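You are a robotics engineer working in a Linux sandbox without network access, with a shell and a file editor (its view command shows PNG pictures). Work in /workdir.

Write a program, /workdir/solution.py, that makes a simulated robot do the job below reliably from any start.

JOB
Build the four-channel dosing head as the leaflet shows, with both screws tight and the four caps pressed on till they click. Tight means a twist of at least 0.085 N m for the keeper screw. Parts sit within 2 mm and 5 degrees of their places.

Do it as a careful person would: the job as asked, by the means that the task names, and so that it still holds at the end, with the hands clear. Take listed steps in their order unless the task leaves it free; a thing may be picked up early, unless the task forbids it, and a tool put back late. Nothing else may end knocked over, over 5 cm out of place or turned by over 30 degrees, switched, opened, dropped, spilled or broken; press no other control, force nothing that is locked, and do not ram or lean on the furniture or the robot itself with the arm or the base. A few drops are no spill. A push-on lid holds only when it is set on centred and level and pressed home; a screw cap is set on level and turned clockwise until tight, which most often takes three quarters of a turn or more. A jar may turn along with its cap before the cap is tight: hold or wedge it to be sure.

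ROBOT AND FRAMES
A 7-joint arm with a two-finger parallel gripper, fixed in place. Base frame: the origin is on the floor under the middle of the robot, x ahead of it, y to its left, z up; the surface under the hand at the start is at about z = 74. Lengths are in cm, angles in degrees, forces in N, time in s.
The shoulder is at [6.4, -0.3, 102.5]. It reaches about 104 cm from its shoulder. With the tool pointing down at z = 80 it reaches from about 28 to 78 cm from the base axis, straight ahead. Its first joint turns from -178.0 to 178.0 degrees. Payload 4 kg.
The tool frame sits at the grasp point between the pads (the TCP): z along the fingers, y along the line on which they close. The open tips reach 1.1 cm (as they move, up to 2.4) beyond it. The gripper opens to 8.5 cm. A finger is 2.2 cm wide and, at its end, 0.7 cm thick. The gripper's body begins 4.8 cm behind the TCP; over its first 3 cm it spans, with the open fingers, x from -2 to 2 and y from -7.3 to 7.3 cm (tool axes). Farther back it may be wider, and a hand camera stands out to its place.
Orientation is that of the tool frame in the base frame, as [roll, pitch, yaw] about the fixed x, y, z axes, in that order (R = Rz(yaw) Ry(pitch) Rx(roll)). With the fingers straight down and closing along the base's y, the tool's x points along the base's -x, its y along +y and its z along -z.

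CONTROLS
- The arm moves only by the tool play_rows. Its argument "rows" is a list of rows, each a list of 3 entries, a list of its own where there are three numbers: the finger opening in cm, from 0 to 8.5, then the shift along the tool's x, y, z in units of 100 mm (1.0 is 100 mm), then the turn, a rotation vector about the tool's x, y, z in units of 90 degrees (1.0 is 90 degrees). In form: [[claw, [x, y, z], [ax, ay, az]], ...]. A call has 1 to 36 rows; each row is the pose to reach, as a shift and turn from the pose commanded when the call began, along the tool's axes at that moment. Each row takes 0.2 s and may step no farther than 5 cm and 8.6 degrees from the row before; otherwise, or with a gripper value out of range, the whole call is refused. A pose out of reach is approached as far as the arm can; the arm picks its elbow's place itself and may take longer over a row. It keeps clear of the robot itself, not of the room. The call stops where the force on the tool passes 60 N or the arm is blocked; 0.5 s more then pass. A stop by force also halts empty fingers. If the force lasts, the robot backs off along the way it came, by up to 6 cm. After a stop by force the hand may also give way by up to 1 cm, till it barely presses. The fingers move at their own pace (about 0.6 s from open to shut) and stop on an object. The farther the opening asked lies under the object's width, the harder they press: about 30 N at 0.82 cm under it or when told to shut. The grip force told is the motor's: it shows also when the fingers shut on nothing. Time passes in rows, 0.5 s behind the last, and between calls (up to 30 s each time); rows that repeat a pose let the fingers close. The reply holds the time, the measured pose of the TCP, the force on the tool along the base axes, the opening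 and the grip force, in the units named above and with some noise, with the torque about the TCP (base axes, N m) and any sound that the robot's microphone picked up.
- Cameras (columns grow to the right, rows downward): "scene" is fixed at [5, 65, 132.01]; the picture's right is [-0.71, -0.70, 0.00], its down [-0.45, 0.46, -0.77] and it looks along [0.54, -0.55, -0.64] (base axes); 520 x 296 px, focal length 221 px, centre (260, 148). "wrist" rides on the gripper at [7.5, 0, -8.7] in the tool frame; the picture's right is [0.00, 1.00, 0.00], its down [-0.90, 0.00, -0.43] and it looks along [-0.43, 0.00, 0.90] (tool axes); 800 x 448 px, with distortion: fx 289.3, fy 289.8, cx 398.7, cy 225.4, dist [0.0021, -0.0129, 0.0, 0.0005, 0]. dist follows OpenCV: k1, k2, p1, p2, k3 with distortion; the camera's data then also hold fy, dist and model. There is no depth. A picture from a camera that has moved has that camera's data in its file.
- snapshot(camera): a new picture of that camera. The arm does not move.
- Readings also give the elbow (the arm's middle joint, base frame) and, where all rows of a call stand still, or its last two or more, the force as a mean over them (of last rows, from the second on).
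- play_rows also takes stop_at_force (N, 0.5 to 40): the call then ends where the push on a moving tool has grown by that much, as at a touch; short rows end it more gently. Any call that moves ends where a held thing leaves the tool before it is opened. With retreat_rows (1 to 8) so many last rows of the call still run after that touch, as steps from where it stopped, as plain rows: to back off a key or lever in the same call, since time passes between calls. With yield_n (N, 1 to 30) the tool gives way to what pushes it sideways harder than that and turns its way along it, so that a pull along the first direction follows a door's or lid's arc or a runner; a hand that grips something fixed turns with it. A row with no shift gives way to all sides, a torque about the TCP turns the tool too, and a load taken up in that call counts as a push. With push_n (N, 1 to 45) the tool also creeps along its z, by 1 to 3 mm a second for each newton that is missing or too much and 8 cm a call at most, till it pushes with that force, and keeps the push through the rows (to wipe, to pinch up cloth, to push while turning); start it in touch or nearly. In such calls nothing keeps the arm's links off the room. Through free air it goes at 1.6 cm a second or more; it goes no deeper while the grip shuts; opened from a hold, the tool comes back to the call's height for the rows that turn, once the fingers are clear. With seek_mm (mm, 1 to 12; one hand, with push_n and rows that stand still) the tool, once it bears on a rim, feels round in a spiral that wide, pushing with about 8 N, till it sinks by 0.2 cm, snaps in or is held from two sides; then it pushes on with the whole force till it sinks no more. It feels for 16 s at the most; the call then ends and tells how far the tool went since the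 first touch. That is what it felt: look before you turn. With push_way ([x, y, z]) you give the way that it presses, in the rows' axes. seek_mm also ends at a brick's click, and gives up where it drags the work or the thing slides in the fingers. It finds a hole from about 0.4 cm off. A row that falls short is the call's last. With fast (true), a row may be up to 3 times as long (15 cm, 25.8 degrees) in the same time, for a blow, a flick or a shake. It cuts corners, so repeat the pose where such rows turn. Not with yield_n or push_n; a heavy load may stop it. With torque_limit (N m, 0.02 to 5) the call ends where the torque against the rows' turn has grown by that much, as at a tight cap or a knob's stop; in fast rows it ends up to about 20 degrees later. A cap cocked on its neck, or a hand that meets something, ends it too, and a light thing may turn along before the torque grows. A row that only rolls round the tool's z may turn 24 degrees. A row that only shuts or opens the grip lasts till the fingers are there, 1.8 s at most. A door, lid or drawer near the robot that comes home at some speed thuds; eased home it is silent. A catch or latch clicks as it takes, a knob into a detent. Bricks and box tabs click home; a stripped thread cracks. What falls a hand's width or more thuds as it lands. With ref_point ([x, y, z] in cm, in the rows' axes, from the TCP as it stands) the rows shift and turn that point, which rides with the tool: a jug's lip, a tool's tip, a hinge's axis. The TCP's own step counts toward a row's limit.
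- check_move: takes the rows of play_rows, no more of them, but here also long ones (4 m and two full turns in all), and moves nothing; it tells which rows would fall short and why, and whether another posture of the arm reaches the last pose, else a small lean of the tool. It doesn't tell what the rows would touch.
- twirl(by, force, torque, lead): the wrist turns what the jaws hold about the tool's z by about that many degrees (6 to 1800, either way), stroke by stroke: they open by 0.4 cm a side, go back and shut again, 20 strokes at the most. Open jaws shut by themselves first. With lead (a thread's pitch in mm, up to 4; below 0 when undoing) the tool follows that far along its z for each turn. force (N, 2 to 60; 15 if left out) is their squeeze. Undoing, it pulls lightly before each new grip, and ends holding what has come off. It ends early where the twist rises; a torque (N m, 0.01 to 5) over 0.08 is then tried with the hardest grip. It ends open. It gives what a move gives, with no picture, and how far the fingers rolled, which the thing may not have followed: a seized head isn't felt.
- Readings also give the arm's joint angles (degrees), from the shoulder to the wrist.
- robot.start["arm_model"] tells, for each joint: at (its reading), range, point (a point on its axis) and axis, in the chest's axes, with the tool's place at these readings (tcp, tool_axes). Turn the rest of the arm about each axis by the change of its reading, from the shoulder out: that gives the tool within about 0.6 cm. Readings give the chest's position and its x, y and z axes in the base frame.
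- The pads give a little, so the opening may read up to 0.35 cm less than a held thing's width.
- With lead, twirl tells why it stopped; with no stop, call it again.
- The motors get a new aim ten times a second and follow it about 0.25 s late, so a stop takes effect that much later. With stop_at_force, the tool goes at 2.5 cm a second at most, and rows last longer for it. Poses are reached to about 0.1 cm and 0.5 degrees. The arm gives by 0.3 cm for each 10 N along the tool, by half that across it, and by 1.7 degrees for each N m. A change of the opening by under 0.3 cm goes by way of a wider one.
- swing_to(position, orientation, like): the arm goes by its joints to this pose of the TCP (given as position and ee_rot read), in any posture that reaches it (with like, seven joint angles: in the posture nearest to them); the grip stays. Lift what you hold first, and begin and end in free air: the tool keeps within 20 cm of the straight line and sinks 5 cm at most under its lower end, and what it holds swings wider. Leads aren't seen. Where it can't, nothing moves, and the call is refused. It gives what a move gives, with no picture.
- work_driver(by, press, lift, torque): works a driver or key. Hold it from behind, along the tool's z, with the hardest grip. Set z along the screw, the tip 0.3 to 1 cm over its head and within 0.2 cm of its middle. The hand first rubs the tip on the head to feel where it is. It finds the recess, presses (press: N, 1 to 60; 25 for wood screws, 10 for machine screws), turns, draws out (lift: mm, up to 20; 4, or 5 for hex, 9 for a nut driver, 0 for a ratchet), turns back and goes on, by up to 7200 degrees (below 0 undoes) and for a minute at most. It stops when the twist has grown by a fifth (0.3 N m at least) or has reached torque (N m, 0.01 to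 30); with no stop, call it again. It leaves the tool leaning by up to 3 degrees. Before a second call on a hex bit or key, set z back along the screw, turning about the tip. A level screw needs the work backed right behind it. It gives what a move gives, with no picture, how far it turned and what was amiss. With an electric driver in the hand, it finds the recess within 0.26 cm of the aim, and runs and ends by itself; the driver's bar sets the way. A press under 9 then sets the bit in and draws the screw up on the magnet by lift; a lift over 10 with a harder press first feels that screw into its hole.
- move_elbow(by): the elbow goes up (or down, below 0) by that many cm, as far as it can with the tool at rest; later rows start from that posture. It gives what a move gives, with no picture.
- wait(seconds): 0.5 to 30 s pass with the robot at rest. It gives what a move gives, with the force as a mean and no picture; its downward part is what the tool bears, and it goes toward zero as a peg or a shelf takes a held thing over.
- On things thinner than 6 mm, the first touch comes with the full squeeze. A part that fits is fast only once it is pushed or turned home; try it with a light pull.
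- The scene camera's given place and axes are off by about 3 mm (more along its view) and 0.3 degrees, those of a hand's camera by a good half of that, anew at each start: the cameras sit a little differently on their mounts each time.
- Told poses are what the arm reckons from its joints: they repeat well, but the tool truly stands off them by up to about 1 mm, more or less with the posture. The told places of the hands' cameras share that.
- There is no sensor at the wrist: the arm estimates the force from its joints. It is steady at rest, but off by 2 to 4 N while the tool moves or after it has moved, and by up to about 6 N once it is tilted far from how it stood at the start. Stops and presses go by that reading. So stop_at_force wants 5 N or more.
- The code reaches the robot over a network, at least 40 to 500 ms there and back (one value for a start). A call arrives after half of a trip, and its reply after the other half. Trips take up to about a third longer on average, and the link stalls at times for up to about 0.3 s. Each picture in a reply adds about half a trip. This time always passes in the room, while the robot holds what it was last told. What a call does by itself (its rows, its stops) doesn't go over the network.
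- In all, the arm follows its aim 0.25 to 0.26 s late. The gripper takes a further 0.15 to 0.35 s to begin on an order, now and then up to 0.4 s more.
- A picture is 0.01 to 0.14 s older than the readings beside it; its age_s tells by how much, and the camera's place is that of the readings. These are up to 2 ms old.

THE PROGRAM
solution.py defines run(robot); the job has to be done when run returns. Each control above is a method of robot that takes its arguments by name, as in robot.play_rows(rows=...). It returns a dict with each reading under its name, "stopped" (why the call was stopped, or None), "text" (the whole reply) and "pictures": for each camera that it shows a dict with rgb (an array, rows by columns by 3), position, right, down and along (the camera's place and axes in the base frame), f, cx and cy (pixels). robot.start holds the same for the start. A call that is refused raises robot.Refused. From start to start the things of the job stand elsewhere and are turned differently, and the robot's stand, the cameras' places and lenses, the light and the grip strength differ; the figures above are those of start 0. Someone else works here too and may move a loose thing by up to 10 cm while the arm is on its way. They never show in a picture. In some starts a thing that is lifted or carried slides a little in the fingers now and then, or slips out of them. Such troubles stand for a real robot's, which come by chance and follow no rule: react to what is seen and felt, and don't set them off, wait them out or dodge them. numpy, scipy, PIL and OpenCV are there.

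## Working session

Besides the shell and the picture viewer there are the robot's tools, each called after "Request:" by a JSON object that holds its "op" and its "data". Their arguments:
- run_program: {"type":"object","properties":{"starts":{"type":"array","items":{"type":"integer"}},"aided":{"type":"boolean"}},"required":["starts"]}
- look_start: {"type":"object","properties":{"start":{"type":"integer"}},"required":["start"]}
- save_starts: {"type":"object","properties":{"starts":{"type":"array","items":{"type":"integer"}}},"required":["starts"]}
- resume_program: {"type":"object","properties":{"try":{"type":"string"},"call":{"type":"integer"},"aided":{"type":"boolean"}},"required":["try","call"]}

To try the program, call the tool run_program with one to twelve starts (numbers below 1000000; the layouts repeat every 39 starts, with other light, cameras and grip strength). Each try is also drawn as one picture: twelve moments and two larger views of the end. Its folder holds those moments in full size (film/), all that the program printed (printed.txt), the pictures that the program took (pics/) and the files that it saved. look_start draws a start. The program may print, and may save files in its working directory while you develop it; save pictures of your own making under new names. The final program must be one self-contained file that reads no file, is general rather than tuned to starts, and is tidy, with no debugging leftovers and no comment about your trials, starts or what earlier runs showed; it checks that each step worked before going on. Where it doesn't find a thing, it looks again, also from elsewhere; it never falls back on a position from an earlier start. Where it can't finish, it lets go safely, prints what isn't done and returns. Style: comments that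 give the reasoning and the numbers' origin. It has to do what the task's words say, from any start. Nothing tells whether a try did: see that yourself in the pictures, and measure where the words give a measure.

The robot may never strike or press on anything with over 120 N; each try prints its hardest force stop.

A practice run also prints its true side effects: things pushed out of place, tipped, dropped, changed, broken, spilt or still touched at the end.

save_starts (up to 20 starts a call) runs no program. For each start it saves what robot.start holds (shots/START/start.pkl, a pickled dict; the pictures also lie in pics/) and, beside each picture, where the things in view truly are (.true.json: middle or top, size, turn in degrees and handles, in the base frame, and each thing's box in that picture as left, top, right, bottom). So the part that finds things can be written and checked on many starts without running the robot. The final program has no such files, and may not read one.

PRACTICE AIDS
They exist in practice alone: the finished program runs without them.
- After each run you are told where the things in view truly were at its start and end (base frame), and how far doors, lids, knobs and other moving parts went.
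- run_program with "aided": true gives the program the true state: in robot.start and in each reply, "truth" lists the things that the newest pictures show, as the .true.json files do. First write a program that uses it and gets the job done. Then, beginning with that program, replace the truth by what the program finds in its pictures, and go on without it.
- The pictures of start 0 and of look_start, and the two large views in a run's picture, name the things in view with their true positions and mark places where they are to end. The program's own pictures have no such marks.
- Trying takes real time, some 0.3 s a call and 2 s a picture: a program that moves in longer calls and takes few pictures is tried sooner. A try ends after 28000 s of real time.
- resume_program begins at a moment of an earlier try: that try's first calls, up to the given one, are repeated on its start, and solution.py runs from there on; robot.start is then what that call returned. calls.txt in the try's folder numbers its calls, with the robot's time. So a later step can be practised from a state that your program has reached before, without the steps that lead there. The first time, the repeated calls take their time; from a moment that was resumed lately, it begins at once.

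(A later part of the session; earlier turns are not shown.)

```bash
cd /workdir; cat src/c_fit.py src/d_hand.py
```

```text
# ---------------------------------------------------------------- fitting outlines to pictures
class Outline:
    """Points on a part's edges, in its own frame: rows of place, outward way and the edge's own way."""

    def __init__(self, rows):
        self.rows = np.array(rows, float).reshape(-1, 3, 3)
        self.points, self.normals, self.tangents = self.rows.transpose(1, 0, 2)

    def __add__(self, other):
        return Outline(np.r_[self.rows, other.rows])

    def only(self, keep):
        return Outline(self.rows[keep])


def rim(radius, z=0.0, x=0.0, hole=False, n=24):
    ways = [flat(a) for a in np.arange(n) * 360.0 / n]
    return Outline([[w * radius + [x, 0, z], -w if hole else w, np.cross(UP, w)] for w in ways])


def holes(xs, radius, z=0.0, n=24):
    return Outline([rim(radius, z, x, True, n).rows for x in xs])


def openings(view, frame, xs, radius, thickness):
    """The arcs of a plate's upper and lower hole rims between which a view sees through it."""
    eye, seen = frame.local(view.cam.p), Outline([])
    for x, (z, other) in itertools.product(xs, ((0, -thickness), (-thickness, 0))):
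        ring = rim(radius, z, x, hole=True)
        through = ring.points + (ring.points - eye) * (other - z) / (z - eye[2])
        seen += ring.only(np.hypot(through[:, 0] - x, through[:, 1]) < radius - 0.02)
    return seen


def rectangle(length, width, z=0.0, corner=0.45, step=0.3):
    rows = []
    for side in (-1, 1):
        for x in np.linspace(-length / 2 + corner, length / 2 - corner, int(length / step)):
            rows.append([[x, side * width / 2, z], [0, side, 0], [1, 0, 0]])
        for y in np.linspace(-width / 2 + corner, width / 2 - corner, int(2 * width / step)):
            rows.append([[side * length / 2, y, z], [side, 0, 0], [0, 1, 0]])
    return Outline(rows)


def drum(radius, low, high, x=0.0):
    """Corner points of an upright cylinder."""
    return np.r_[rim(radius, low, x, n=36).points, rim(radius, high, x, n=36).points]


def block(length, width, low, high, corner=0.0, edge=0.0):
    """Corner points of a box; its upright edges are rounded by corner, the level ones by edge."""
    points = []
    for bend in np.radians([0, 30, 60, 90] if edge else [0]):
        inset, drop = edge * (1 - np.cos(bend)), edge * (1 - np.sin(bend))
        for way in map(flat, np.arange(7.5, 360, 15.0)):
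            p = np.sign(way) * [length / 2 - corner, width / 2 - corner, 0] + way * (corner - inset)
            points += [p + UP * (low + drop), p + UP * (high - drop)]
    return np.array(points)


def filled(corners, step):
    """Points all through a convex solid, about step apart."""
    pairs = np.array(list(itertools.combinations(corners, 2)))
    points = np.concatenate([corners] + [pairs[:, 0] * f + pairs[:, 1] * (1 - f) for f in np.linspace(0, 1, 24)])
    return points[np.unique(np.floor(points / step), axis=0, return_index=True)[1]]


def distance_from(solid, points):
    """Signed distance of points from an upright drum (a solid as long as it is wide) or block."""
    middle, half = (solid.max(0) + solid.min(0)) / 2, np.ptp(solid, axis=0) / 2
    out = np.abs(points - middle) - half
    if abs(half[0] - half[1]) < 0.01:
        out = np.c_[np.hypot(*(points - middle)[:, :2].T) - half[0], out[:, 2]]
    return np.linalg.norm(np.maximum(out, 0), axis=1) + np.minimum(out.max(1), 0)


def silhouette(view, frame, solids, hidden_by=(), spacing=2.0):
    """The outer outline that convex solids (corner points in a frame) show, a point every few pixels."""
    eye = frame.local(view.cam.p)
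    shown = [view.pixel(frame.world(s)).astype(np.float32) for s in list(solids) + list(hidden_by)]
    hulls = [cv2.convexHull(uv, returnPoints=False)[:, 0] for uv in shown]
    rows = []
    for i, solid in enumerate(solids):
        ring = np.r_[hulls[i], hulls[i][0]]
        run = np.r_[0, np.cumsum(np.linalg.norm(np.diff(shown[i][ring], axis=0), axis=1))]
        marks = np.arange(spacing / 2, run[-1], max(spacing, run[-1] / 160))
        k = np.searchsorted(run, marks) - 1
        first, tangents = solid[ring[k]], solid[ring[k + 1]] - solid[ring[k]]
        points = first + tangents * ((marks - run[k]) / (run[k + 1] - run[k]))[:, None]
        tangents /= np.linalg.norm(tangents, axis=1, keepdims=True)
        normals = np.cross(tangents, points - eye)
        normals /= np.linalg.norm(normals, axis=1, keepdims=True)
        normals *= np.sign((normals * (points - solid.mean(0))).sum(1))[:, None]
        others = [shown[j][hull] for j, hull in enumerate(hulls) if j != i]
        rows += [row for row, uv in zip(zip(points, normals, tangents), view.pixel(frame.world(points)))
                 if all(cv2.pointPolygonTest(other, tuple(uv), True) < -1 for other in others)]
    return Outline(rows)


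def crossings(view, frame, outline):
    """An outline's pixels, and the outward way across the edge at each."""
    points = frame.world(outline.points)
    uv = view.pixel(points)
    along = view.pixel(points + 0.01 * outline.tangents @ frame.R.T) - uv
    across = along[:, ::-1] * [1, -1] / np.maximum(np.linalg.norm(along, axis=1, keepdims=True), 1e-9)
    return uv, across * np.sign(((view.pixel(points + 0.01 * outline.normals @ frame.R.T) - uv) * across).sum(1))[:, None]


def search(views, frames, shifts, shape):
    """Try each frame at each shift; return the pose whose outline shows most contrast."""
    best = (-np.inf, None)
    for frame in frames:
        score = np.zeros(len(shifts))
        for view in views:
            moves = (view.pixel(frame.p + shifts) - view.pixel(frame.p))[:, None, None]
            for outline, tint in shape(view, frame):
                if len(outline.rows):
                    uv, across = (a[::2, None] for a in crossings(view, frame, outline))
                    pairs = uv + across * [[-2.0], [2.0]] + moves   # two pixels within and without
                    fall = -np.diff(tint(view.colour_at(pairs)))[..., 0]
                    score += ((np.clip(fall / 35, -0.5, 1) - 0.3) * view.free_at(pairs).all(-1)).sum(1)
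        best = max(best, (score.max(), frame.shifted(shifts[score.argmax()])), key=lambda found: found[0])
    return best[1]


def trace(view, frame, outline, tint, reach):
    """Find each outline point's edge within reach (cm): where tint(colour) falls fastest going outward.

    Returns which points are in clear view, which have an edge, those edges' pixels and their outward normals."""
    uv, across = crossings(view, frame, outline)
    step = 0.35   # pixels
    n = int(reach * view.scale(frame.world(outline.points.mean(0))) / step) + 5
    line = uv[:, None] + across[:, None] * (np.arange(-n, n + 1) * step)[:, None]
    fall = -ndimage.gaussian_filter1d(tint(view.colour_at(line)), 1.5, axis=1, order=1, mode="nearest")
    fall *= ndimage.minimum_filter1d(view.free_at(line), 5, axis=1)
    best = fall[:, 4:-4].argmax(1) + 4
    before, peak, after = (fall[np.arange(len(best)), best + k] for k in (-1, 0, 1))
    shift = np.clip((before - after) / np.minimum(2 * (before - 2 * peak + after), -1e-6), -1, 1)
    # A fall of one grey level a step is a contrast of about seven levels, well over the pictures' grain.
    clear = view.free_at(line[:, n - 4:n + 5]).all(1)
    found = clear & (peak > 1.0) & (peak >= before) & (peak >= after)
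    edge = uv + across * ((best - n + shift) * step)[:, None]
    return clear, found, edge[found], across[found]


def moved(frame, x):
    """A frame shifted by x[:3] (cm) and turned by x[3:6] (degrees), in its own axes."""
    return frame @ Frame(x[:3], turn(x[3:6]))


def fit(views, frame, shape, slack, reaches=(0.4, 0.2, 0.1), mount_slack=(0,) * 6, swell=0.3):
    """Move a frame till a part's edges lie on those in the pictures.

    shape(view, frame) lists (outline, tint) pairs. slack is how far each of the frame's six freedoms is
    expected to be off (0 holds it); with mount_slack the views' cameras are corrected too.
    Returns the frame and the share of visible edge points that agree with it."""
    cams = [view.cam for view in views]
    # Blur shifts an edge toward its dark side by a part of a pixel, so each outline may swell (pixels).
    slack = np.r_[slack, mount_slack, [swell] * len(shape(views[0], frame))]
    free = np.nonzero(slack)[0]
    x = np.zeros(len(slack))
    for reach in reaches:
        now = moved(frame, x)
        sets, visible = [], 0
        for view, cam in zip(views, cams):
            for k, (outline, tint) in enumerate(shape(view, now)):
                if len(outline.rows):
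                    clear, found, uv, across = trace(view, now, outline, tint, reach)
                    sets.append((view, cam, k, outline.points[found], uv, across))
                    visible += clear.sum()
        if sum(len(s[3]) for s in sets) < 8:
            return frame, 0.0

        def misses(y):
            x[free] = y * slack[free]
            pose, mount = moved(frame, x), Frame(x[6:9], turn(x[9:12]))
            return np.concatenate([((v.pixel(pose.world(p), cam @ mount) - uv) * n).sum(1) + x[12 + k]
                                   for v, cam, k, p, uv, n in sets])

        y = x[free] / slack[free]
        for soft in (reach * views[0].scale(frame.p) / 3, 0.4):
            y = robust_solve(misses, y, max(soft, 0.4))
        agree = (np.abs(misses(y)) < 0.8).sum() / visible
        for view, cam in zip(views, cams):
            view.cam = moved(cam, x[6:12])
    return moved(frame, x), float(agree)


def robust_solve(misses, y, soft, rounds=5):
    """Gauss-Newton on pixel misses with Cauchy weights; y is in units of its expected size."""
    for _ in range(rounds):
        r = misses(y)
        J = np.array([misses(y + 1e-3 * e) - r for e in np.eye(len(y))]).T / 1e-3
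        w = 1 / (1 + (r / soft) ** 2)
        y = y - np.linalg.solve(J.T @ (J * w[:, None]) + np.eye(len(y)), J.T @ (w * r) + y)
    return y


# ---------------------------------------------------------------- the arm and its hand
CAMERA = vec(7.5, 0.0, -8.7)                   # its place in the tool frame
UPPER_ARM, FOREARM, WRIST = 42.1, 31.4, 31.0   # from the arm model: shoulder-elbow, elbow-wrist, wrist-TCP
WIDE_OPEN = 8.5
HALF_PAD = 1.1                                 # half a finger's width


class Trouble(Exception):
    """A step went wrong in a way that another attempt may put right."""


class Blocked(Trouble):
    """The arm did not get where it was sent."""


class Unfinished(Exception):
    """A step cannot be done."""


def tip_reach(gap):
    """How far the fingertips stand beyond the TCP: they swing on links, from 2.4 cm shut to 1.1 cm open."""
    return np.sqrt(5.7 ** 2 - (gap / 2 - 0.6) ** 2) - 3.3


def hand_solids(gap):
    """Convex solids (corner points in the tool frame) round the fingers and the palm, as the camera shows them."""
    y, z = gap / 2, tip_reach(gap)
    profiles = [(HALF_PAD, [(y, z), (y + 0.7, z), (y + 0.7, z - 3.8), (y, z - 3.8)]),
                (1.0, [(y + 0.6, z - 0.9), (y + 1.25, z - 0.9), (y + 1.3, z - 4.0), (y + 0.6, z - 4.0)]),
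                (1.3, [(y + 0.1, z - 3.6), (y + 1.5, z - 3.4), (y + 3.6, z - 4.1), (7.6, -6.5), (0.9, -6.5)]),
                (2.0, [(0.0, -4.8), (y / 2 + 5.2, -4.8), (7.3, -7.8), (0.0, -7.8)])]
    return [np.array([[x, side * y, z] for x in (-half, half) for y, z in profile])
            for half, profile in profiles for side in (-1, 1)]


@functools.lru_cache(maxsize=None)
def finger_points(gap):
    return np.concatenate([filled(solid, 0.6) for solid in hand_solids(gap)[:4]])


@functools.lru_cache(maxsize=None)
def body_points(gap):
    """Points all over the hand behind its fingers: knuckles, palm, camera, camera module and wrist."""
    boxes = [grid((5.2, 9.8), (-2.3, 2.3), (-6.6, -11.0)), grid((4.5, 10.0), (-4.5, 4.5), (-13.0, -18.0))]
    return np.concatenate([filled(solid, 1.3) for solid in hand_solids(gap)[4:] + boxes]
                          + [rim(4.6, z, n=16).points for z in range(-8, -38, -2)])


def hand_points(gap):
    return np.r_[finger_points(round(gap, 1)), body_points(round(gap, 1))]


def camera_at(eye, yaw, pitch=0.0):
    R = tool_down(yaw, pitch)
    return Frame(eye - R @ CAMERA, R)


def straight(start, goal, step):
    """Poses along a straight line, as far apart as rows may be (8.6 degrees) or step."""
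    twist = rotvec(start.R.T @ goal.R)
    n = int(np.ceil(max(norm(goal.p - start.p) / step, norm(twist) / 7.5, 1)))
    return [Frame(start.p + (goal.p - start.p) * k / n, start.R @ turn(twist * k / n)) for k in range(1, n + 1)]


class Hand:
    def __init__(self, robot):
        self.robot, self.reply = robot, robot.start
        self.shoulder = robot.start["chest position"] + vec(robot.start["arm_model"]["point"][0][0], 0, 0)
        self.opening = WIDE_OPEN
        self.holding = self.clicked = False
        self.fix = None   # how the camera truly sits on its mount

    @property
    def pose(self):
        return Frame(self.reply["position"], Rotation.from_euler("xyz", self.reply["ee_rot"], degrees=True).as_matrix())

    @property
    def gap(self):
        return self.reply["finger_gap"]

    def call(self, control, **arguments):
        """Use a control. Returns why it was cut short, or None."""
        try:
            self.reply = getattr(self.robot, control)(**arguments)
        except self.robot.Refused as refusal:
            raise Trouble("%s was refused: %s" % (control, refusal))
        stopped = self.reply["stopped"]
        self.clicked |= "snap" in self.reply["text"]
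        if self.holding and "left the tool" in (stopped or ""):
            self.reply = self.robot.wait(seconds=1.0)   # emptied fingers need a moment to shut
        if self.holding and self.gap < 0.15:
            self.holding = False
            raise Trouble("the part slipped out of the fingers")
        return stopped

    def look(self):
        view = View(self.robot.snapshot(camera="wrist")["pictures"]["wrist"], self.fix)
        view.hide([self.pose.world(solid) for solid in hand_solids(self.gap)])
        return view

    def bearing(self, p):
        return heading(p - self.shoulder)

    def posture(self, pose):
        """The seven joint angles for a pose with the elbow straight up, or None if the elbow would be near a stop."""
        wrist = pose.world([0, 0, -WRIST]) - self.shoulder
        span, out = norm(wrist), flat(heading(wrist))
        if not 28 < span < 71.5:
            return None
        rise = np.arcsin(wrist[2] / span)
        upper, lower = (rise + side * np.arccos((span ** 2 + a ** 2 - b ** 2) / (2 * span * a))
                        for side, a, b in ((1, UPPER_ARM, FOREARM), (-1, FOREARM, UPPER_ARM)))
        forearm, left = out * np.cos(lower) + UP * np.sin(lower), np.cross(UP, out)
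        x, _, z = pose.R.T
        hinge = np.cross(forearm, z)
        return [heading(wrist), 90 - np.degrees(upper), 0.0, np.degrees(upper - lower),
                heading([hinge @ left, -z @ left]), angle(forearm, z), heading([x @ np.cross(z, hinge), x @ hinge])]

    def reaches(self, pose, roll=160):
        """Whether the arm gets there with its wrist joints clear of their stops (117 and 175) and of lying in line."""
        q = self.posture(pose)
        return q is not None and abs(q[4]) < 100 and 20 < q[5] < 108 and abs(q[6]) <= roll

    def within_reach(self, pose):
        """The pose, its fingers leaned outward (or inward) just as far as the arm needs to get there."""
        axis = np.cross(flat(self.bearing(pose.p)), UP)
        leaned = (Frame(pose.p, turn(axis * lean * side) @ pose.R) for lean in range(0, 45, 4) for side in (1, -1))
        return next((q for q in leaned if self.reaches(q, 180)), pose)

    def arc(self, start, goal):
        """Poses from start to goal round the shoulder, along which the wrist never rolls through its stop."""
        def polar(pose, roll):
            yaw, lean = yaw_and_lean(pose.R)
            bearing = self.bearing(pose.p)
            twist = roll + wrap(yaw - bearing - roll)
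            return np.r_[norm((pose.p - self.shoulder)[:2]), bearing, pose.p[2], twist, spin(-bearing) @ lean]

        def pose_at(c):
            return Frame(at_height(self.shoulder + c[0] * flat(c[1]), c[2]), turn(spin(c[1]) @ c[4:]) @ tool_down(c[1] + c[3]))

        a, b = polar(start, self.reply["joint angles"][6]), polar(goal, (self.posture(goal) or [0])[-1])
        fine = [pose_at(a + (b - a) * f) for f in np.linspace(0, 1, 9)]
        rows = max(max(norm(q.p - p.p) / 3.0, norm(rotvec(p.R.T @ q.R)) / 7.5) for p, q in zip(fine, fine[1:]))
        return [pose_at(a + (b - a) * f) for f in np.linspace(0, 1, int(np.ceil(8 * rows)) + 2)]

    def play(self, poses, **options):
        """Go through poses, one row each. Returns why the call was cut short, or None."""
        here = self.pose
        rows = [[self.opening, (here.local(q.p) / 10).tolist(), (rotvec(here.R.T @ q.R) / 90).tolist()] for q in poses]
        return self.call("play_rows", rows=rows, **options)

    def follow(self, poses):
        """Go through free air."""
        for first in range(0, len(poses), 36):
            batch = poses[first:first + 36]
            stopped = self.play(batch)
            if stopped or norm(self.pose.p - batch[-1].p) > 1.0:
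                raise Blocked("a move fell short: %s" % stopped)

    def line(self, goal, step=2.5):
        self.follow(straight(self.pose, goal, step) + [goal])

    def rise(self, by, step=2.0):
        self.line(self.pose.shifted(UP * by), step)

    def feel(self, way, step, force):
        """Move by way till something pushes back with force; returns whether it did.

        A stop comes 0.25 s late and the arm gives 0.3 cm for 10 N, so each 0.1 cm of step adds 4 N."""
        poses = straight(self.pose, self.pose.shifted(way), step)
        return any(self.play(poses[first:first + 36], stop_at_force=force) for first in range(0, len(poses), 36))

    def land(self, goal, point, tolerance=0.05):
        """Come down on a pose so that a point of the tool is within tolerance of its place, sideways.

        Friction in the joints leaves up to 1 mm, the same each time for the same approach; so it is repeated."""
        lead = UP + 0.25 * np.cross(UP, flat(self.bearing(goal.p)))
        aim = goal
        for _ in range(3):
            self.follow(straight(self.pose, aim.shifted(lead), 2.0) + [aim.shifted(lead * f) for f in (1, 0.7, 0.4, 0.15, 0, 0)])
            error = goal.world(point) - self.pose.world(point)
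            if norm(error[:2]) < tolerance:
                break
            aim = Frame(self.pose.p + 0.6 * error, self.pose.R)

    def straighten(self, goal):
        """Swing by the joints to a pose, with the elbow straight up."""
        angles = Rotation.from_matrix(goal.R).as_euler("xyz", degrees=True)
        self.call("swing_to", position=goal.p.tolist(), orientation=angles.tolist(), like=list(map(float, self.posture(goal))))

    def open(self, opening):
        self.opening, self.holding = opening, False
        self.play([self.pose] * 3)

    def grip(self):
        """Shut the fingers with their full force. Returns whether they hold something."""
        self.open(0.0)
        self.holding = self.gap > 0.2
        return self.holding
```

```bash
cd /workdir; cat src/e_stand.py src/f_chart.py src/g_parts.py
```

```text
# ---------------------------------------------------------------- the stand
# Sizes are in cm, measured on the parts. The stand's frame lies in the middle of its beam's top face, x along it.
BEAM_HEIGHT = 9.2                      # over the bench
CHANNELS = (-4.5, -1.5, 1.5, 4.5)
SCREW_HOLES = (-6.9, 6.9)
RODS = (-8.8, 8.8)
ROD_TOP = 6.4
NOMINAL_BENCH = 74.0                   # from the brief; the touch on the beam replaces it
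BASE_HEIGHT, REST_HEIGHT = 1.6, 1.2    # the stand's base; the rests that the plate and the bar come on
BASE = block(21, 11, -BEAM_HEIGHT, BASE_HEIGHT - BEAM_HEIGHT)
GANTRY = ([block(20, 3.6, -3, 0)] + [block(2.6, 3.6, -BEAM_HEIGHT, 0) + [x, 0, 0] for x in (-8.7, 8.7)]
          + [drum(0.4, 0, ROD_TOP, x) for x in RODS])


def spot_stand(view):
    """Find the stand in one picture by its row of four dark holes in a bright beam. Returns (score, frame) or None."""
    level = NOMINAL_BENCH + BEAM_HEIGHT
    top = Map(view, Frame(view.on_level(view.centre - [0, 55], level)), 45, 45, 7)
    inner, outer = top.ring_mean(top.grey, 0, 0.5), top.ring_mean(top.grey, 0.9, 1.35)
    spread = np.sqrt(np.maximum(top.ring_mean(top.grey ** 2, 0.9, 1.35) - outer ** 2, 0))
    darkness = (outer - inner - spread) / (outer + 10) * (top.ring_mean(top.seen, 0, 1.4) > 0.99)
    spots = [p for _, p in top.peaks(darkness, 0.12, 1.0)]
    found = []
    for a, b in itertools.combinations(spots, 2):
        if abs(norm(a - b) - 9) < 0.35 and all(min(norm(p - a - (b - a) * f) for p in spots) < 0.3 for f in (1 / 3, 2 / 3)):
            frame = Frame((a + b) / 2, spin(heading(b - a)))
            margins = view.colour(frame.world([[x, y, 0] for x in range(-8, 9) for y in (-1.25, 1.25)]))
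            found.append((np.percentile(margins.min(1), 20), frame))
    return max((f for f in found if f[0] > 60), key=lambda f: f[0], default=None)


def beam_shape(view, frame):
    return [(rectangle(20, 3.6), bright)]


def base_shape(view, frame):
    return [(silhouette(view, frame, [BASE], GANTRY), unwooden)]


def bare_beam_shape(view, frame):
    return beam_shape(view, frame) + [(holes(CHANNELS, 0.7), bright)]


# ---------------------------------------------------------------- the survey of the bench
Lump = collections.namedtuple("Lump", "vote place way size")


class Chart:
    """What many pictures agree on, in a grid of cells over the bench.

    A point of a part shows that part's material in every picture; a point in the air does so in a few at most."""
    RES = 4                                   # cells a cm
    CORNER = vec(-50, -28)                    # in the bench frame, which lies under the stand's
    SIZE = vec(100, 68)
    LEVELS = np.arange(0.25, 11.5, 0.5)       # up to the driver's handle, the highest loose thing

    def __init__(self, views, bench, on_stand):
        """on_stand: the solids of the stand's upper part and of what is mounted on it, in the base frame."""
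        self.views, self.bench = views, bench
        self.x, self.y = np.meshgrid(*[c + np.arange(s * self.RES + 1) / self.RES for c, s in zip(self.CORNER, self.SIZE)])
        self.points = bench.world(np.dstack([self.x, self.y, 0 * self.x]))
        self.past_stand = [view.free & view.outside(on_stand) for view in views]
        shares = [materials(view.rgb) for view in views]
        votes = self.vote([np.dstack(list(share.values())) for share in shares], self.LEVELS)
        self.votes = {name: votes[..., i] for i, name in enumerate(shares[0])}
        self.bare = self.votes["wood"][0] > 0.3
        self.gone = np.zeros_like(self.bare)
        self._find_obstacles()

    def vote(self, images, levels):
        """The mean of what each view's image shows at each cell of each level."""
        weight = np.full((len(levels),) + self.x.shape + (1,), 1e-3, np.float32)
        total = np.zeros(weight.shape[:-1] + images[0].shape[2:], np.float32)
        for view, image, past_stand in zip(self.views, images, self.past_stand):
            for k, z in enumerate(levels):
                uv, rays = view.pixel(self.points + UP * z), self.points + UP * z - view.cam.p
                seen = view.lookup(past_stand if z < BEAM_HEIGHT else view.free, uv, cv2.INTER_NEAREST)
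                # Steep views count most: in them one thing seldom hides another.
                steep = (seen * (rays[..., 2] ** 2 / (rays ** 2).sum(-1)) ** 2).astype(np.float32)[..., None]
                total[k] += view.lookup(image.astype(np.float32), uv, cv2.INTER_LINEAR) * steep
                weight[k] += steep
        return total / weight * (weight > 0.3)

    def _disc(self, radius):
        n = int(radius * self.RES)
        return (np.hypot(*np.mgrid[-n:n + 1, -n:n + 1]) <= radius * self.RES).astype(np.uint8)

    def _wider_than(self, mask, width):
        return cv2.morphologyEx(mask.astype(np.uint8), cv2.MORPH_OPEN, self._disc(width / 2)) > 0

    def _find_obstacles(self):
        """Give each footprint a height by its width, and reckon every point's distance from the result."""
        covered = cv2.morphologyEx((~self.bare).astype(np.uint8), cv2.MORPH_CLOSE, self._disc(0.3)) > 0
        wide = self._wider_than(covered, 4.6)
        stand = (np.abs(self.x) < 11) & (np.abs(self.y) < 6)   # it is known better than the chart can show it
        # Only the leaflet and the floor are wider than the stand's base, or run out of the chart.
        vast = self._wider_than(np.pad(covered, 14 * self.RES, constant_values=True), 13)
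        vast = vast[14 * self.RES:-14 * self.RES, 14 * self.RES:-14 * self.RES]
        vast = ndimage.binary_dilation(vast, iterations=3 * self.RES, mask=self._wider_than(covered, 2.0))
        self.open_bench = ~ndimage.binary_dilation(vast, iterations=3) & ~stand
        height = np.where(wide, 5.0, 2.2 * (covered & ~self.gone))   # holders; loose parts and their rests
        painted = sum(self.votes[name] for name in ("yellow", "blue", "green")) > 0.6
        tops = (painted * (self.LEVELS[:, None, None] + 1.0)).max(0) * ~self.gone
        height = np.maximum(height, tops) * self.open_bench
        # The leaflet leans away from the robot at 60 degrees and is 27 cm high.
        leaflet = vast & (self.y > 5)
        self.height = np.maximum(height, leaflet * np.minimum(np.cumsum(leaflet, 0) / self.RES * 1.8 + 0.5, 27))
        air = np.arange(0.25, 32, 0.5)[:, None, None] > ndimage.maximum_filter(self.height, 2)[::2, ::2]
        self.distance = (ndimage.distance_transform_edt(air, sampling=0.5) - 0.25).astype(np.float32)
        self.elbow_room = ndimage.distance_transform_edt((self.height == 0) & self.open_bench) / self.RES

    def forget(self, points):
        """Take a part's footprint off the chart."""
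        mask = np.zeros_like(self.gone)
        mask[self.cell(points)] = True
        self.gone |= ndimage.binary_dilation(mask, self._disc(0.8))
        self._find_obstacles()

    def cell(self, points):
        """Row and column under points of the base frame."""
        col, row = np.moveaxis((self.bench.local(points)[..., :2] - self.CORNER) * self.RES, -1, 0)
        return tuple(np.clip(np.rint(i), 0, n - 1).astype(int) for i, n in zip((row, col), self.x.shape))

    def clearance(self, points):
        q = (self.bench.local(points) - np.r_[self.CORNER, 0.25]) / 0.5
        return ndimage.map_coordinates(self.distance, q.T[::-1], order=1, mode="nearest")

    def _peaks(self, score, least):
        top = ndimage.maximum_filter(score, size=2 * self.RES + 1)
        rows, cols = np.nonzero((score >= top) & (score > least) & self.open_bench)
        return sorted(zip(rows, cols), key=lambda cell: -score[cell])

    def _mean(self, image, kernel):
        return cv2.filter2D(image, -1, (kernel / kernel.sum()).astype(np.float32))

    def blobs(self, material):
        """The middles of compact painted things, at any height."""
        smooth = ndimage.gaussian_filter(self.votes[material], (0.8, 1.4, 1.4))
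        found = []
        for cell in self._peaks(smooth.max(0), 0.5):
            column = smooth[(slice(None),) + cell]
            core = np.maximum(column - 0.8 * column.max(), 0)
            found.append(self.points[cell] + UP * (core @ self.LEVELS / core.sum()))
        return found

    def lumps(self, images):
        """The solid lumps that the images agree on, up to the top of the stand, best first."""
        levels = np.arange(0.25, BEAM_HEIGHT + ROD_TOP + 1, 0.5)
        votes = ndimage.gaussian_filter(self.vote([image[..., None] for image in images], levels)[..., 0], (0.4, 0.7, 0.7))
        labels, _ = ndimage.label(votes > 0.45)
        found = []
        for number, box in enumerate(ndimage.find_objects(labels), 1):
            part = votes[box] * (labels[box] == number)
            k, row, col = np.nonzero(part > 0.8 * part.max())
            places = self.points[row + box[1].start, col + box[2].start] + UP * levels[k + box[0].start, None]
            middle = np.average(places, axis=0, weights=part[k, row, col])
            way = np.linalg.svd((places - middle)[:, :2], full_matrices=False)[2][0]
            found.append(Lump(float(part.max()), middle, heading(way), np.ptp(places[:, :2] @ way)))
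        return sorted(found, key=lambda lump: -lump.vote)

    def spots(self, material, z, radius):
        """Small round things that stand by themselves, as (point at height z, how much black is at their foot)."""
        votes = self.votes[material][int(z / 0.5)]
        around = self._disc(radius + 1.2).astype(int)
        core = self._disc(radius + 0.45)
        around -= np.pad(core, (len(around) - len(core)) // 2)
        score = ndimage.gaussian_filter(self._mean(votes, self._disc(radius - 0.15)) - 2 * self._mean(votes, around), 0.7)
        black = self._mean(self.votes["black"][1], self._disc(0.7))
        return [(self.points[cell] + UP * z, black[cell]) for cell in self._peaks(score, 0.3)]

    def slab(self, material, length, width, heights):
        """The best place for a box of one material with none of it round about, as (score, frame)."""
        n = int((length / 2 + 2) * self.RES)
        rows, cols = np.mgrid[-n:n + 1, -n:n + 1] / self.RES
        best = (0.0, None)
        for yaw in range(0, 180, 3):
            way = flat(yaw)
            out = np.maximum(np.abs(cols * way[0] + rows * way[1]) - length / 2, np.abs(rows * way[0] - cols * way[1]) - width / 2)
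            inside, margin = out < 0, (out > 0) & (out < 1.2)
            kernel = (inside / inside.sum() - margin / margin.sum()).astype(np.float32)
            for z in heights:
                score = cv2.filter2D(self.votes[material][int(z / 0.5)], -1, kernel) * self.open_bench
                cell = np.unravel_index(score.argmax(), score.shape)
                if score[cell] > best[0]:
                    best = (float(score[cell]), Frame(self.points[cell] + UP * z, self.bench.R @ spin(yaw)))
        return best


# ---------------------------------------------------------------- the parts
class Kind:
    """A kind of part. Its frame lies on top of its head, the piece that is gripped; z is up as it goes in.

    width    across the grip                      depth   how far down the fingertips go
    floor    how far down they may go at most     length  down to its lowest point
    rest     its height over the bench at first   seat    its height over the beam when it is home
    stroke   how far it goes in"""
    round, long = True, False
    body = ()                          # head and body are lists of convex solids
    along = 2                          # its long axis
    offsets = (0.0,)                   # places along its x where it may be gripped
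    pitches = (0, 7, 14, 20, 26, 32)   # how far the hand may lean about the fingers' closing line
    slack = (0.6, 0.6, 0.1, 0, 0, 0)   # how far a sighting may be off, as fit takes it
    shortfall = 0.55                   # it may be let go this far above its seat, which allows for a slide in the fingers
    top, touch_gap, press = 0.0, 0.0, 6   # its top's height, and the opening and force that it is pressed home with
    # When it has fallen: the slope of its axis on a level floor, the depths at which it may be taken, and for
    # the grip that stands it up, the depth at which the pads end and the least lean toward its tip.
    rise, holds, pinch, least_pitch = 0, (), 0.0, 45

    @property
    def solids(self):
        return list(self.head) + list(self.body)

    def points(self):
        return np.concatenate([filled(solid[::1 + len(solid) // 24], 0.4) for solid in self.solids])

    @property
    def middle(self):
        """The middle of its head."""
        return UP * self.head[0][:, 2].min() / 2

    @property
    def blob(self):
        """The middle of what shows of it in the chart."""
        return self.middle

    def shape(self, view, frame):
        """What it is measured by where it stands."""
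        return [(silhouette(view, frame, self.head, self.body), self.tint)]

    def whole_shape(self, view, frame):
        """What it is measured by when it lies anyhow, on anything."""
        return self.shape(view, frame) + [(silhouette(view, frame, self.body, self.head), unlike)] * bool(self.body)

    def attitudes(self, way):
        """The ways it may lie; way is the heading of its lump in the chart."""
        return [np.eye(3)] + [lying(yaw, rise) for yaw in range(0, 360, 8) for rise in (-40, -25, -10, 4, 18, 32, 46)]

    def upside_down(self, views, frame):
        return False

    def is_upright(self, part):
        return angle(part.R[:, 2], UP) < 14

    def turned(self, part, rotation):
        """The part turned about the middle of its head."""
        return Frame(part.world(self.middle) - rotation @ part.R @ self.middle, rotation @ part.R)

    def reversed(self, part):
        return self.turned(part, turn(part.R[:, 0] * 180))

    def settled(self, views, part):
        """Pictures give a slope to 10 degrees only; a part that is so nearly on end stands."""
        for rest in (UP, -UP):
            if angle(part.R[:, 2], rest) < (14 if self.long else 22):
                part = self.turned(part, shortest_turn(part.R[:, 2], rest))
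        if self.upside_down(views, part if part.R[2, 2] > 0 else self.reversed(part)):
            return self.reversed(part) if part.R[2, 2] > 0 else part
        return part

    def standing(self, chart, points):
        return [Frame(at_height(p, chart.bench.p[2] + self.rest)) for p in points]


class Barrel(Kind):
    long, shortfall = True, 1.5
    width, depth, floor, length, rest, seat, stroke = 1.44, 1.2, 1.4, 7.7, 8.1, 1.7, 6.0
    head = (drum(0.72, -1.4, 0), drum(0.9, -1.7, -1.4))   # neck and flange
    body = (drum(0.62, -6.2, -1.7), drum(0.17, -7.7, -6.2))   # the clear tube and the needle
    rise, holds, pinch = 3, (0.7, 3.0, 5.2), 0.85

    def __init__(self, colour):
        self.material, self.name = colour, colour + " barrel"
        self.tint = {"blue": blueness, "yellow": yellowness}[colour]

    def sightings(self, chart):
        # A barrel's neck is centred 7 cm over the bench, a plunger's collar 6 cm.
        return self.standing(chart, [p for p in chart.blobs(self.material) if p[2] - chart.bench.p[2] > 6.5])


class Plunger(Kind):
    long, shortfall = True, 1.5
    width, depth, floor, length, rest, seat, stroke, top = 1.48, 1.1, 1.2, 6.4, 6.8, 2.9, 5.2, 1.95
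    head = (drum(0.75, -1.2, 0),)
    rise, holds, pinch = 4, (0.6, -1.3, 3.0, 5.8), 1.15

    def __init__(self, colour):
        self.material, self.name = colour, colour + " plunger"
        self.tint, piston = {"blue": (blueness, 0.39), "yellow": (yellowness, 0.26)}[colour]
        self.body = (drum(piston, -6.4, -5.8), drum(piston - 0.05, -5.8, -1.2), drum(0.31, 0, self.top))

    def sightings(self, chart):
        return self.standing(chart, [p for p in chart.blobs(self.material) if 4.5 < p[2] - chart.bench.p[2] <= 6.5])


class Screw(Kind):
    name, material = "screw", "steel"
    width, depth, floor, length, rest, seat, stroke = 1.0, 0.75, 1.0, 2.1, 2.1, 2.0, 1.0
    head, body = (drum(0.5, -0.6, 0),), (drum(0.3, -2.1, -0.6),)
    blob = vec(0, 0, -0.7)
    rise, holds, pinch, least_pitch = 10, (0.3, 1.3), 0.7, 53

    def shape(self, view, frame):
        return [(rim(0.48, n=32), unwooden)]   # only the head's top: its sides mirror what is around

    def whole_shape(self, view, frame):
        return [(silhouette(view, frame, self.solids, spacing=1.0), unlike)]

    def attitudes(self, way):
        return [np.eye(3), FLIP] + [lying(yaw, 10) for yaw in range(0, 360, 12)]

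    def sightings(self, chart):
        return self.standing(chart, [p for p, black in chart.spots("steel", 1.8, 0.5) if black < 0.45])


class Cap(Kind):
    name, material, press = "cap", "black", 12
    width, depth, floor, length, rest, seat, stroke = 1.6, 1.05, 1.3, 1.5, 1.5, 5.4, 1.0
    head = (drum(0.8, -1.5, 0),)
    tint = staticmethod(dull)
    holds, pinch, least_pitch = (0.75,), 0.62, 57

    def attitudes(self, way):
        return [np.eye(3)] + [lying(yaw) for yaw in range(0, 180, 10)]

    def upside_down(self, views, frame):
        """Then its bore shows, at about 0.6 of the rim's brightness."""
        if not self.is_upright(frame):
            return False
        shade = [[view.colour(frame.world(rim(r).points)).mean() for r in (0.15, 0.6)] for view in views]
        return np.mean([bore / (face + 1) for bore, face in shade]) < 0.8

    def sightings(self, chart):
        return self.standing(chart, [p for p, black in chart.spots("black", 1.0, 0.8) if black > 0.5])


class Slab(Kind):
    """A long part, gripped across its middle; it may lie aslant on something."""
    round, along = False, 0
    offsets = (0.0, -1.5, 1.5, -3.0, 3.0)

    def is_upright(self, part):
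        return True

    def settled(self, views, part):
        return part

    def attitudes(self, way):
        return [spin(way + yaw) @ turn([0, pitch, 0]) @ turn([roll, 0, 0])
                for yaw in (-6, -3, 0, 3, 6) for pitch in range(-48, 49, 6) for roll in (-22, 0, 22)]

    def sightings(self, chart):
        score, frame = chart.slab(self.material, self.span, self.width, self.levels)
        if score < 0.3:
            return []
        views = [v for v in chart.views if v.sees(frame.p) and unit(v.cam.p - frame.p)[2] > 0.75]
        frame = frame.shifted(-self.middle)
        return [fit(views, frame, self.shape, np.multiply(self.slack, 2), (1.0, 0.6, 0.3))[0]] if views else []


class Plate(Slab):
    name, material, span, levels = "keeper plate", "red", 15.8, (0.3, 0.8, 1.3, 1.8)
    width, depth, floor, length, rest, seat, stroke = 3.0, 0.58, 0.6, 0.6, 0.6, 0.9, 1.4
    head = (block(15.8, 3.0, -0.6, 0, 0.4),)
    slack = (0.6, 0.6, 0.4, 5, 3, 3)
    touch_gap = 1.8   # the fingertips pass the barrels' necks

    def shape(self, view, frame):
        return [(silhouette(view, frame, self.head), redness), (openings(view, frame, CHANNELS, 0.8, 0.6), redness)]


class Bar(Slab):
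    name, material, span, levels = "drive bar", "black", 20.0, (0.7, 1.7)
    width, depth, floor, length, rest, seat, stroke = 2.4, 0.85, 0.92, 1.0, 1.0, 3.9, 3.5
    head = (block(20, 2.4, -1.0, 0, 0.3),)
    slack = (0.6, 0.6, 0.4, 0.5, 3, 3)   # its narrow top tells little of its roll
    touch_gap = 1.0   # the fingertips pass the plungers' stems

    def shape(self, view, frame):
        return [(rectangle(20, 2.4), greyness), (holes(CHANNELS, 0.4) + holes(RODS, 0.5), greyness)]

    def whole_shape(self, view, frame):
        return [(silhouette(view, frame, self.head), unlike)] + self.shape(view, frame)[1:]


class Driver(Slab):
    name, material, span, levels = "hex driver", "green", 6.0, (10.0,)
    long, along, shortfall = True, 2, 1.0
    width, depth, floor, length, rest, stroke = 1.8, 2.2, 3.0, 10.78, 11.1, 3.1
    head = (block(6, 1.8, -2.2, 0, 0.3, 0.3), drum(0.55, -3.2, -2.2))   # handle and hub
    body = (drum(0.23, -10.78, -3.2),)
    tip = vec(0, 0, -10.78)
    tint = staticmethod(greenness)
    offsets, pitches = (0.0,), (0,)
    slack = (0.6, 0.6, 0.1, 0, 0, 3)
    rise, holds, pinch = 3, (1.1, 2.8, 4.5), 2.0
    is_upright, settled = Kind.is_upright, Kind.settled

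    def tip_shape(self, view, frame):
        return [(silhouette(view, frame, self.body, self.head, 1.0), unlike)]

    def attitudes(self, way):
        on_end = [lying(yaw, 18) @ spin(90) for yaw in range(0, 360, 8)]   # on its tip and one end of its handle
        return [spin(way)] + on_end + Kind.attitudes(self, way)[1:]


BARRELS = {colour: Barrel(colour) for colour in ("blue", "yellow")}
PLUNGERS = {colour: Plunger(colour) for colour in ("blue", "yellow")}
PLATE, SCREW, DRIVER, BAR, CAP = Plate(), Screw(), Driver(), Bar(), Cap()
COLOURS = ("blue", "yellow", "yellow", "blue")   # the leaflet: wide syringes outside, narrow ones inside
```

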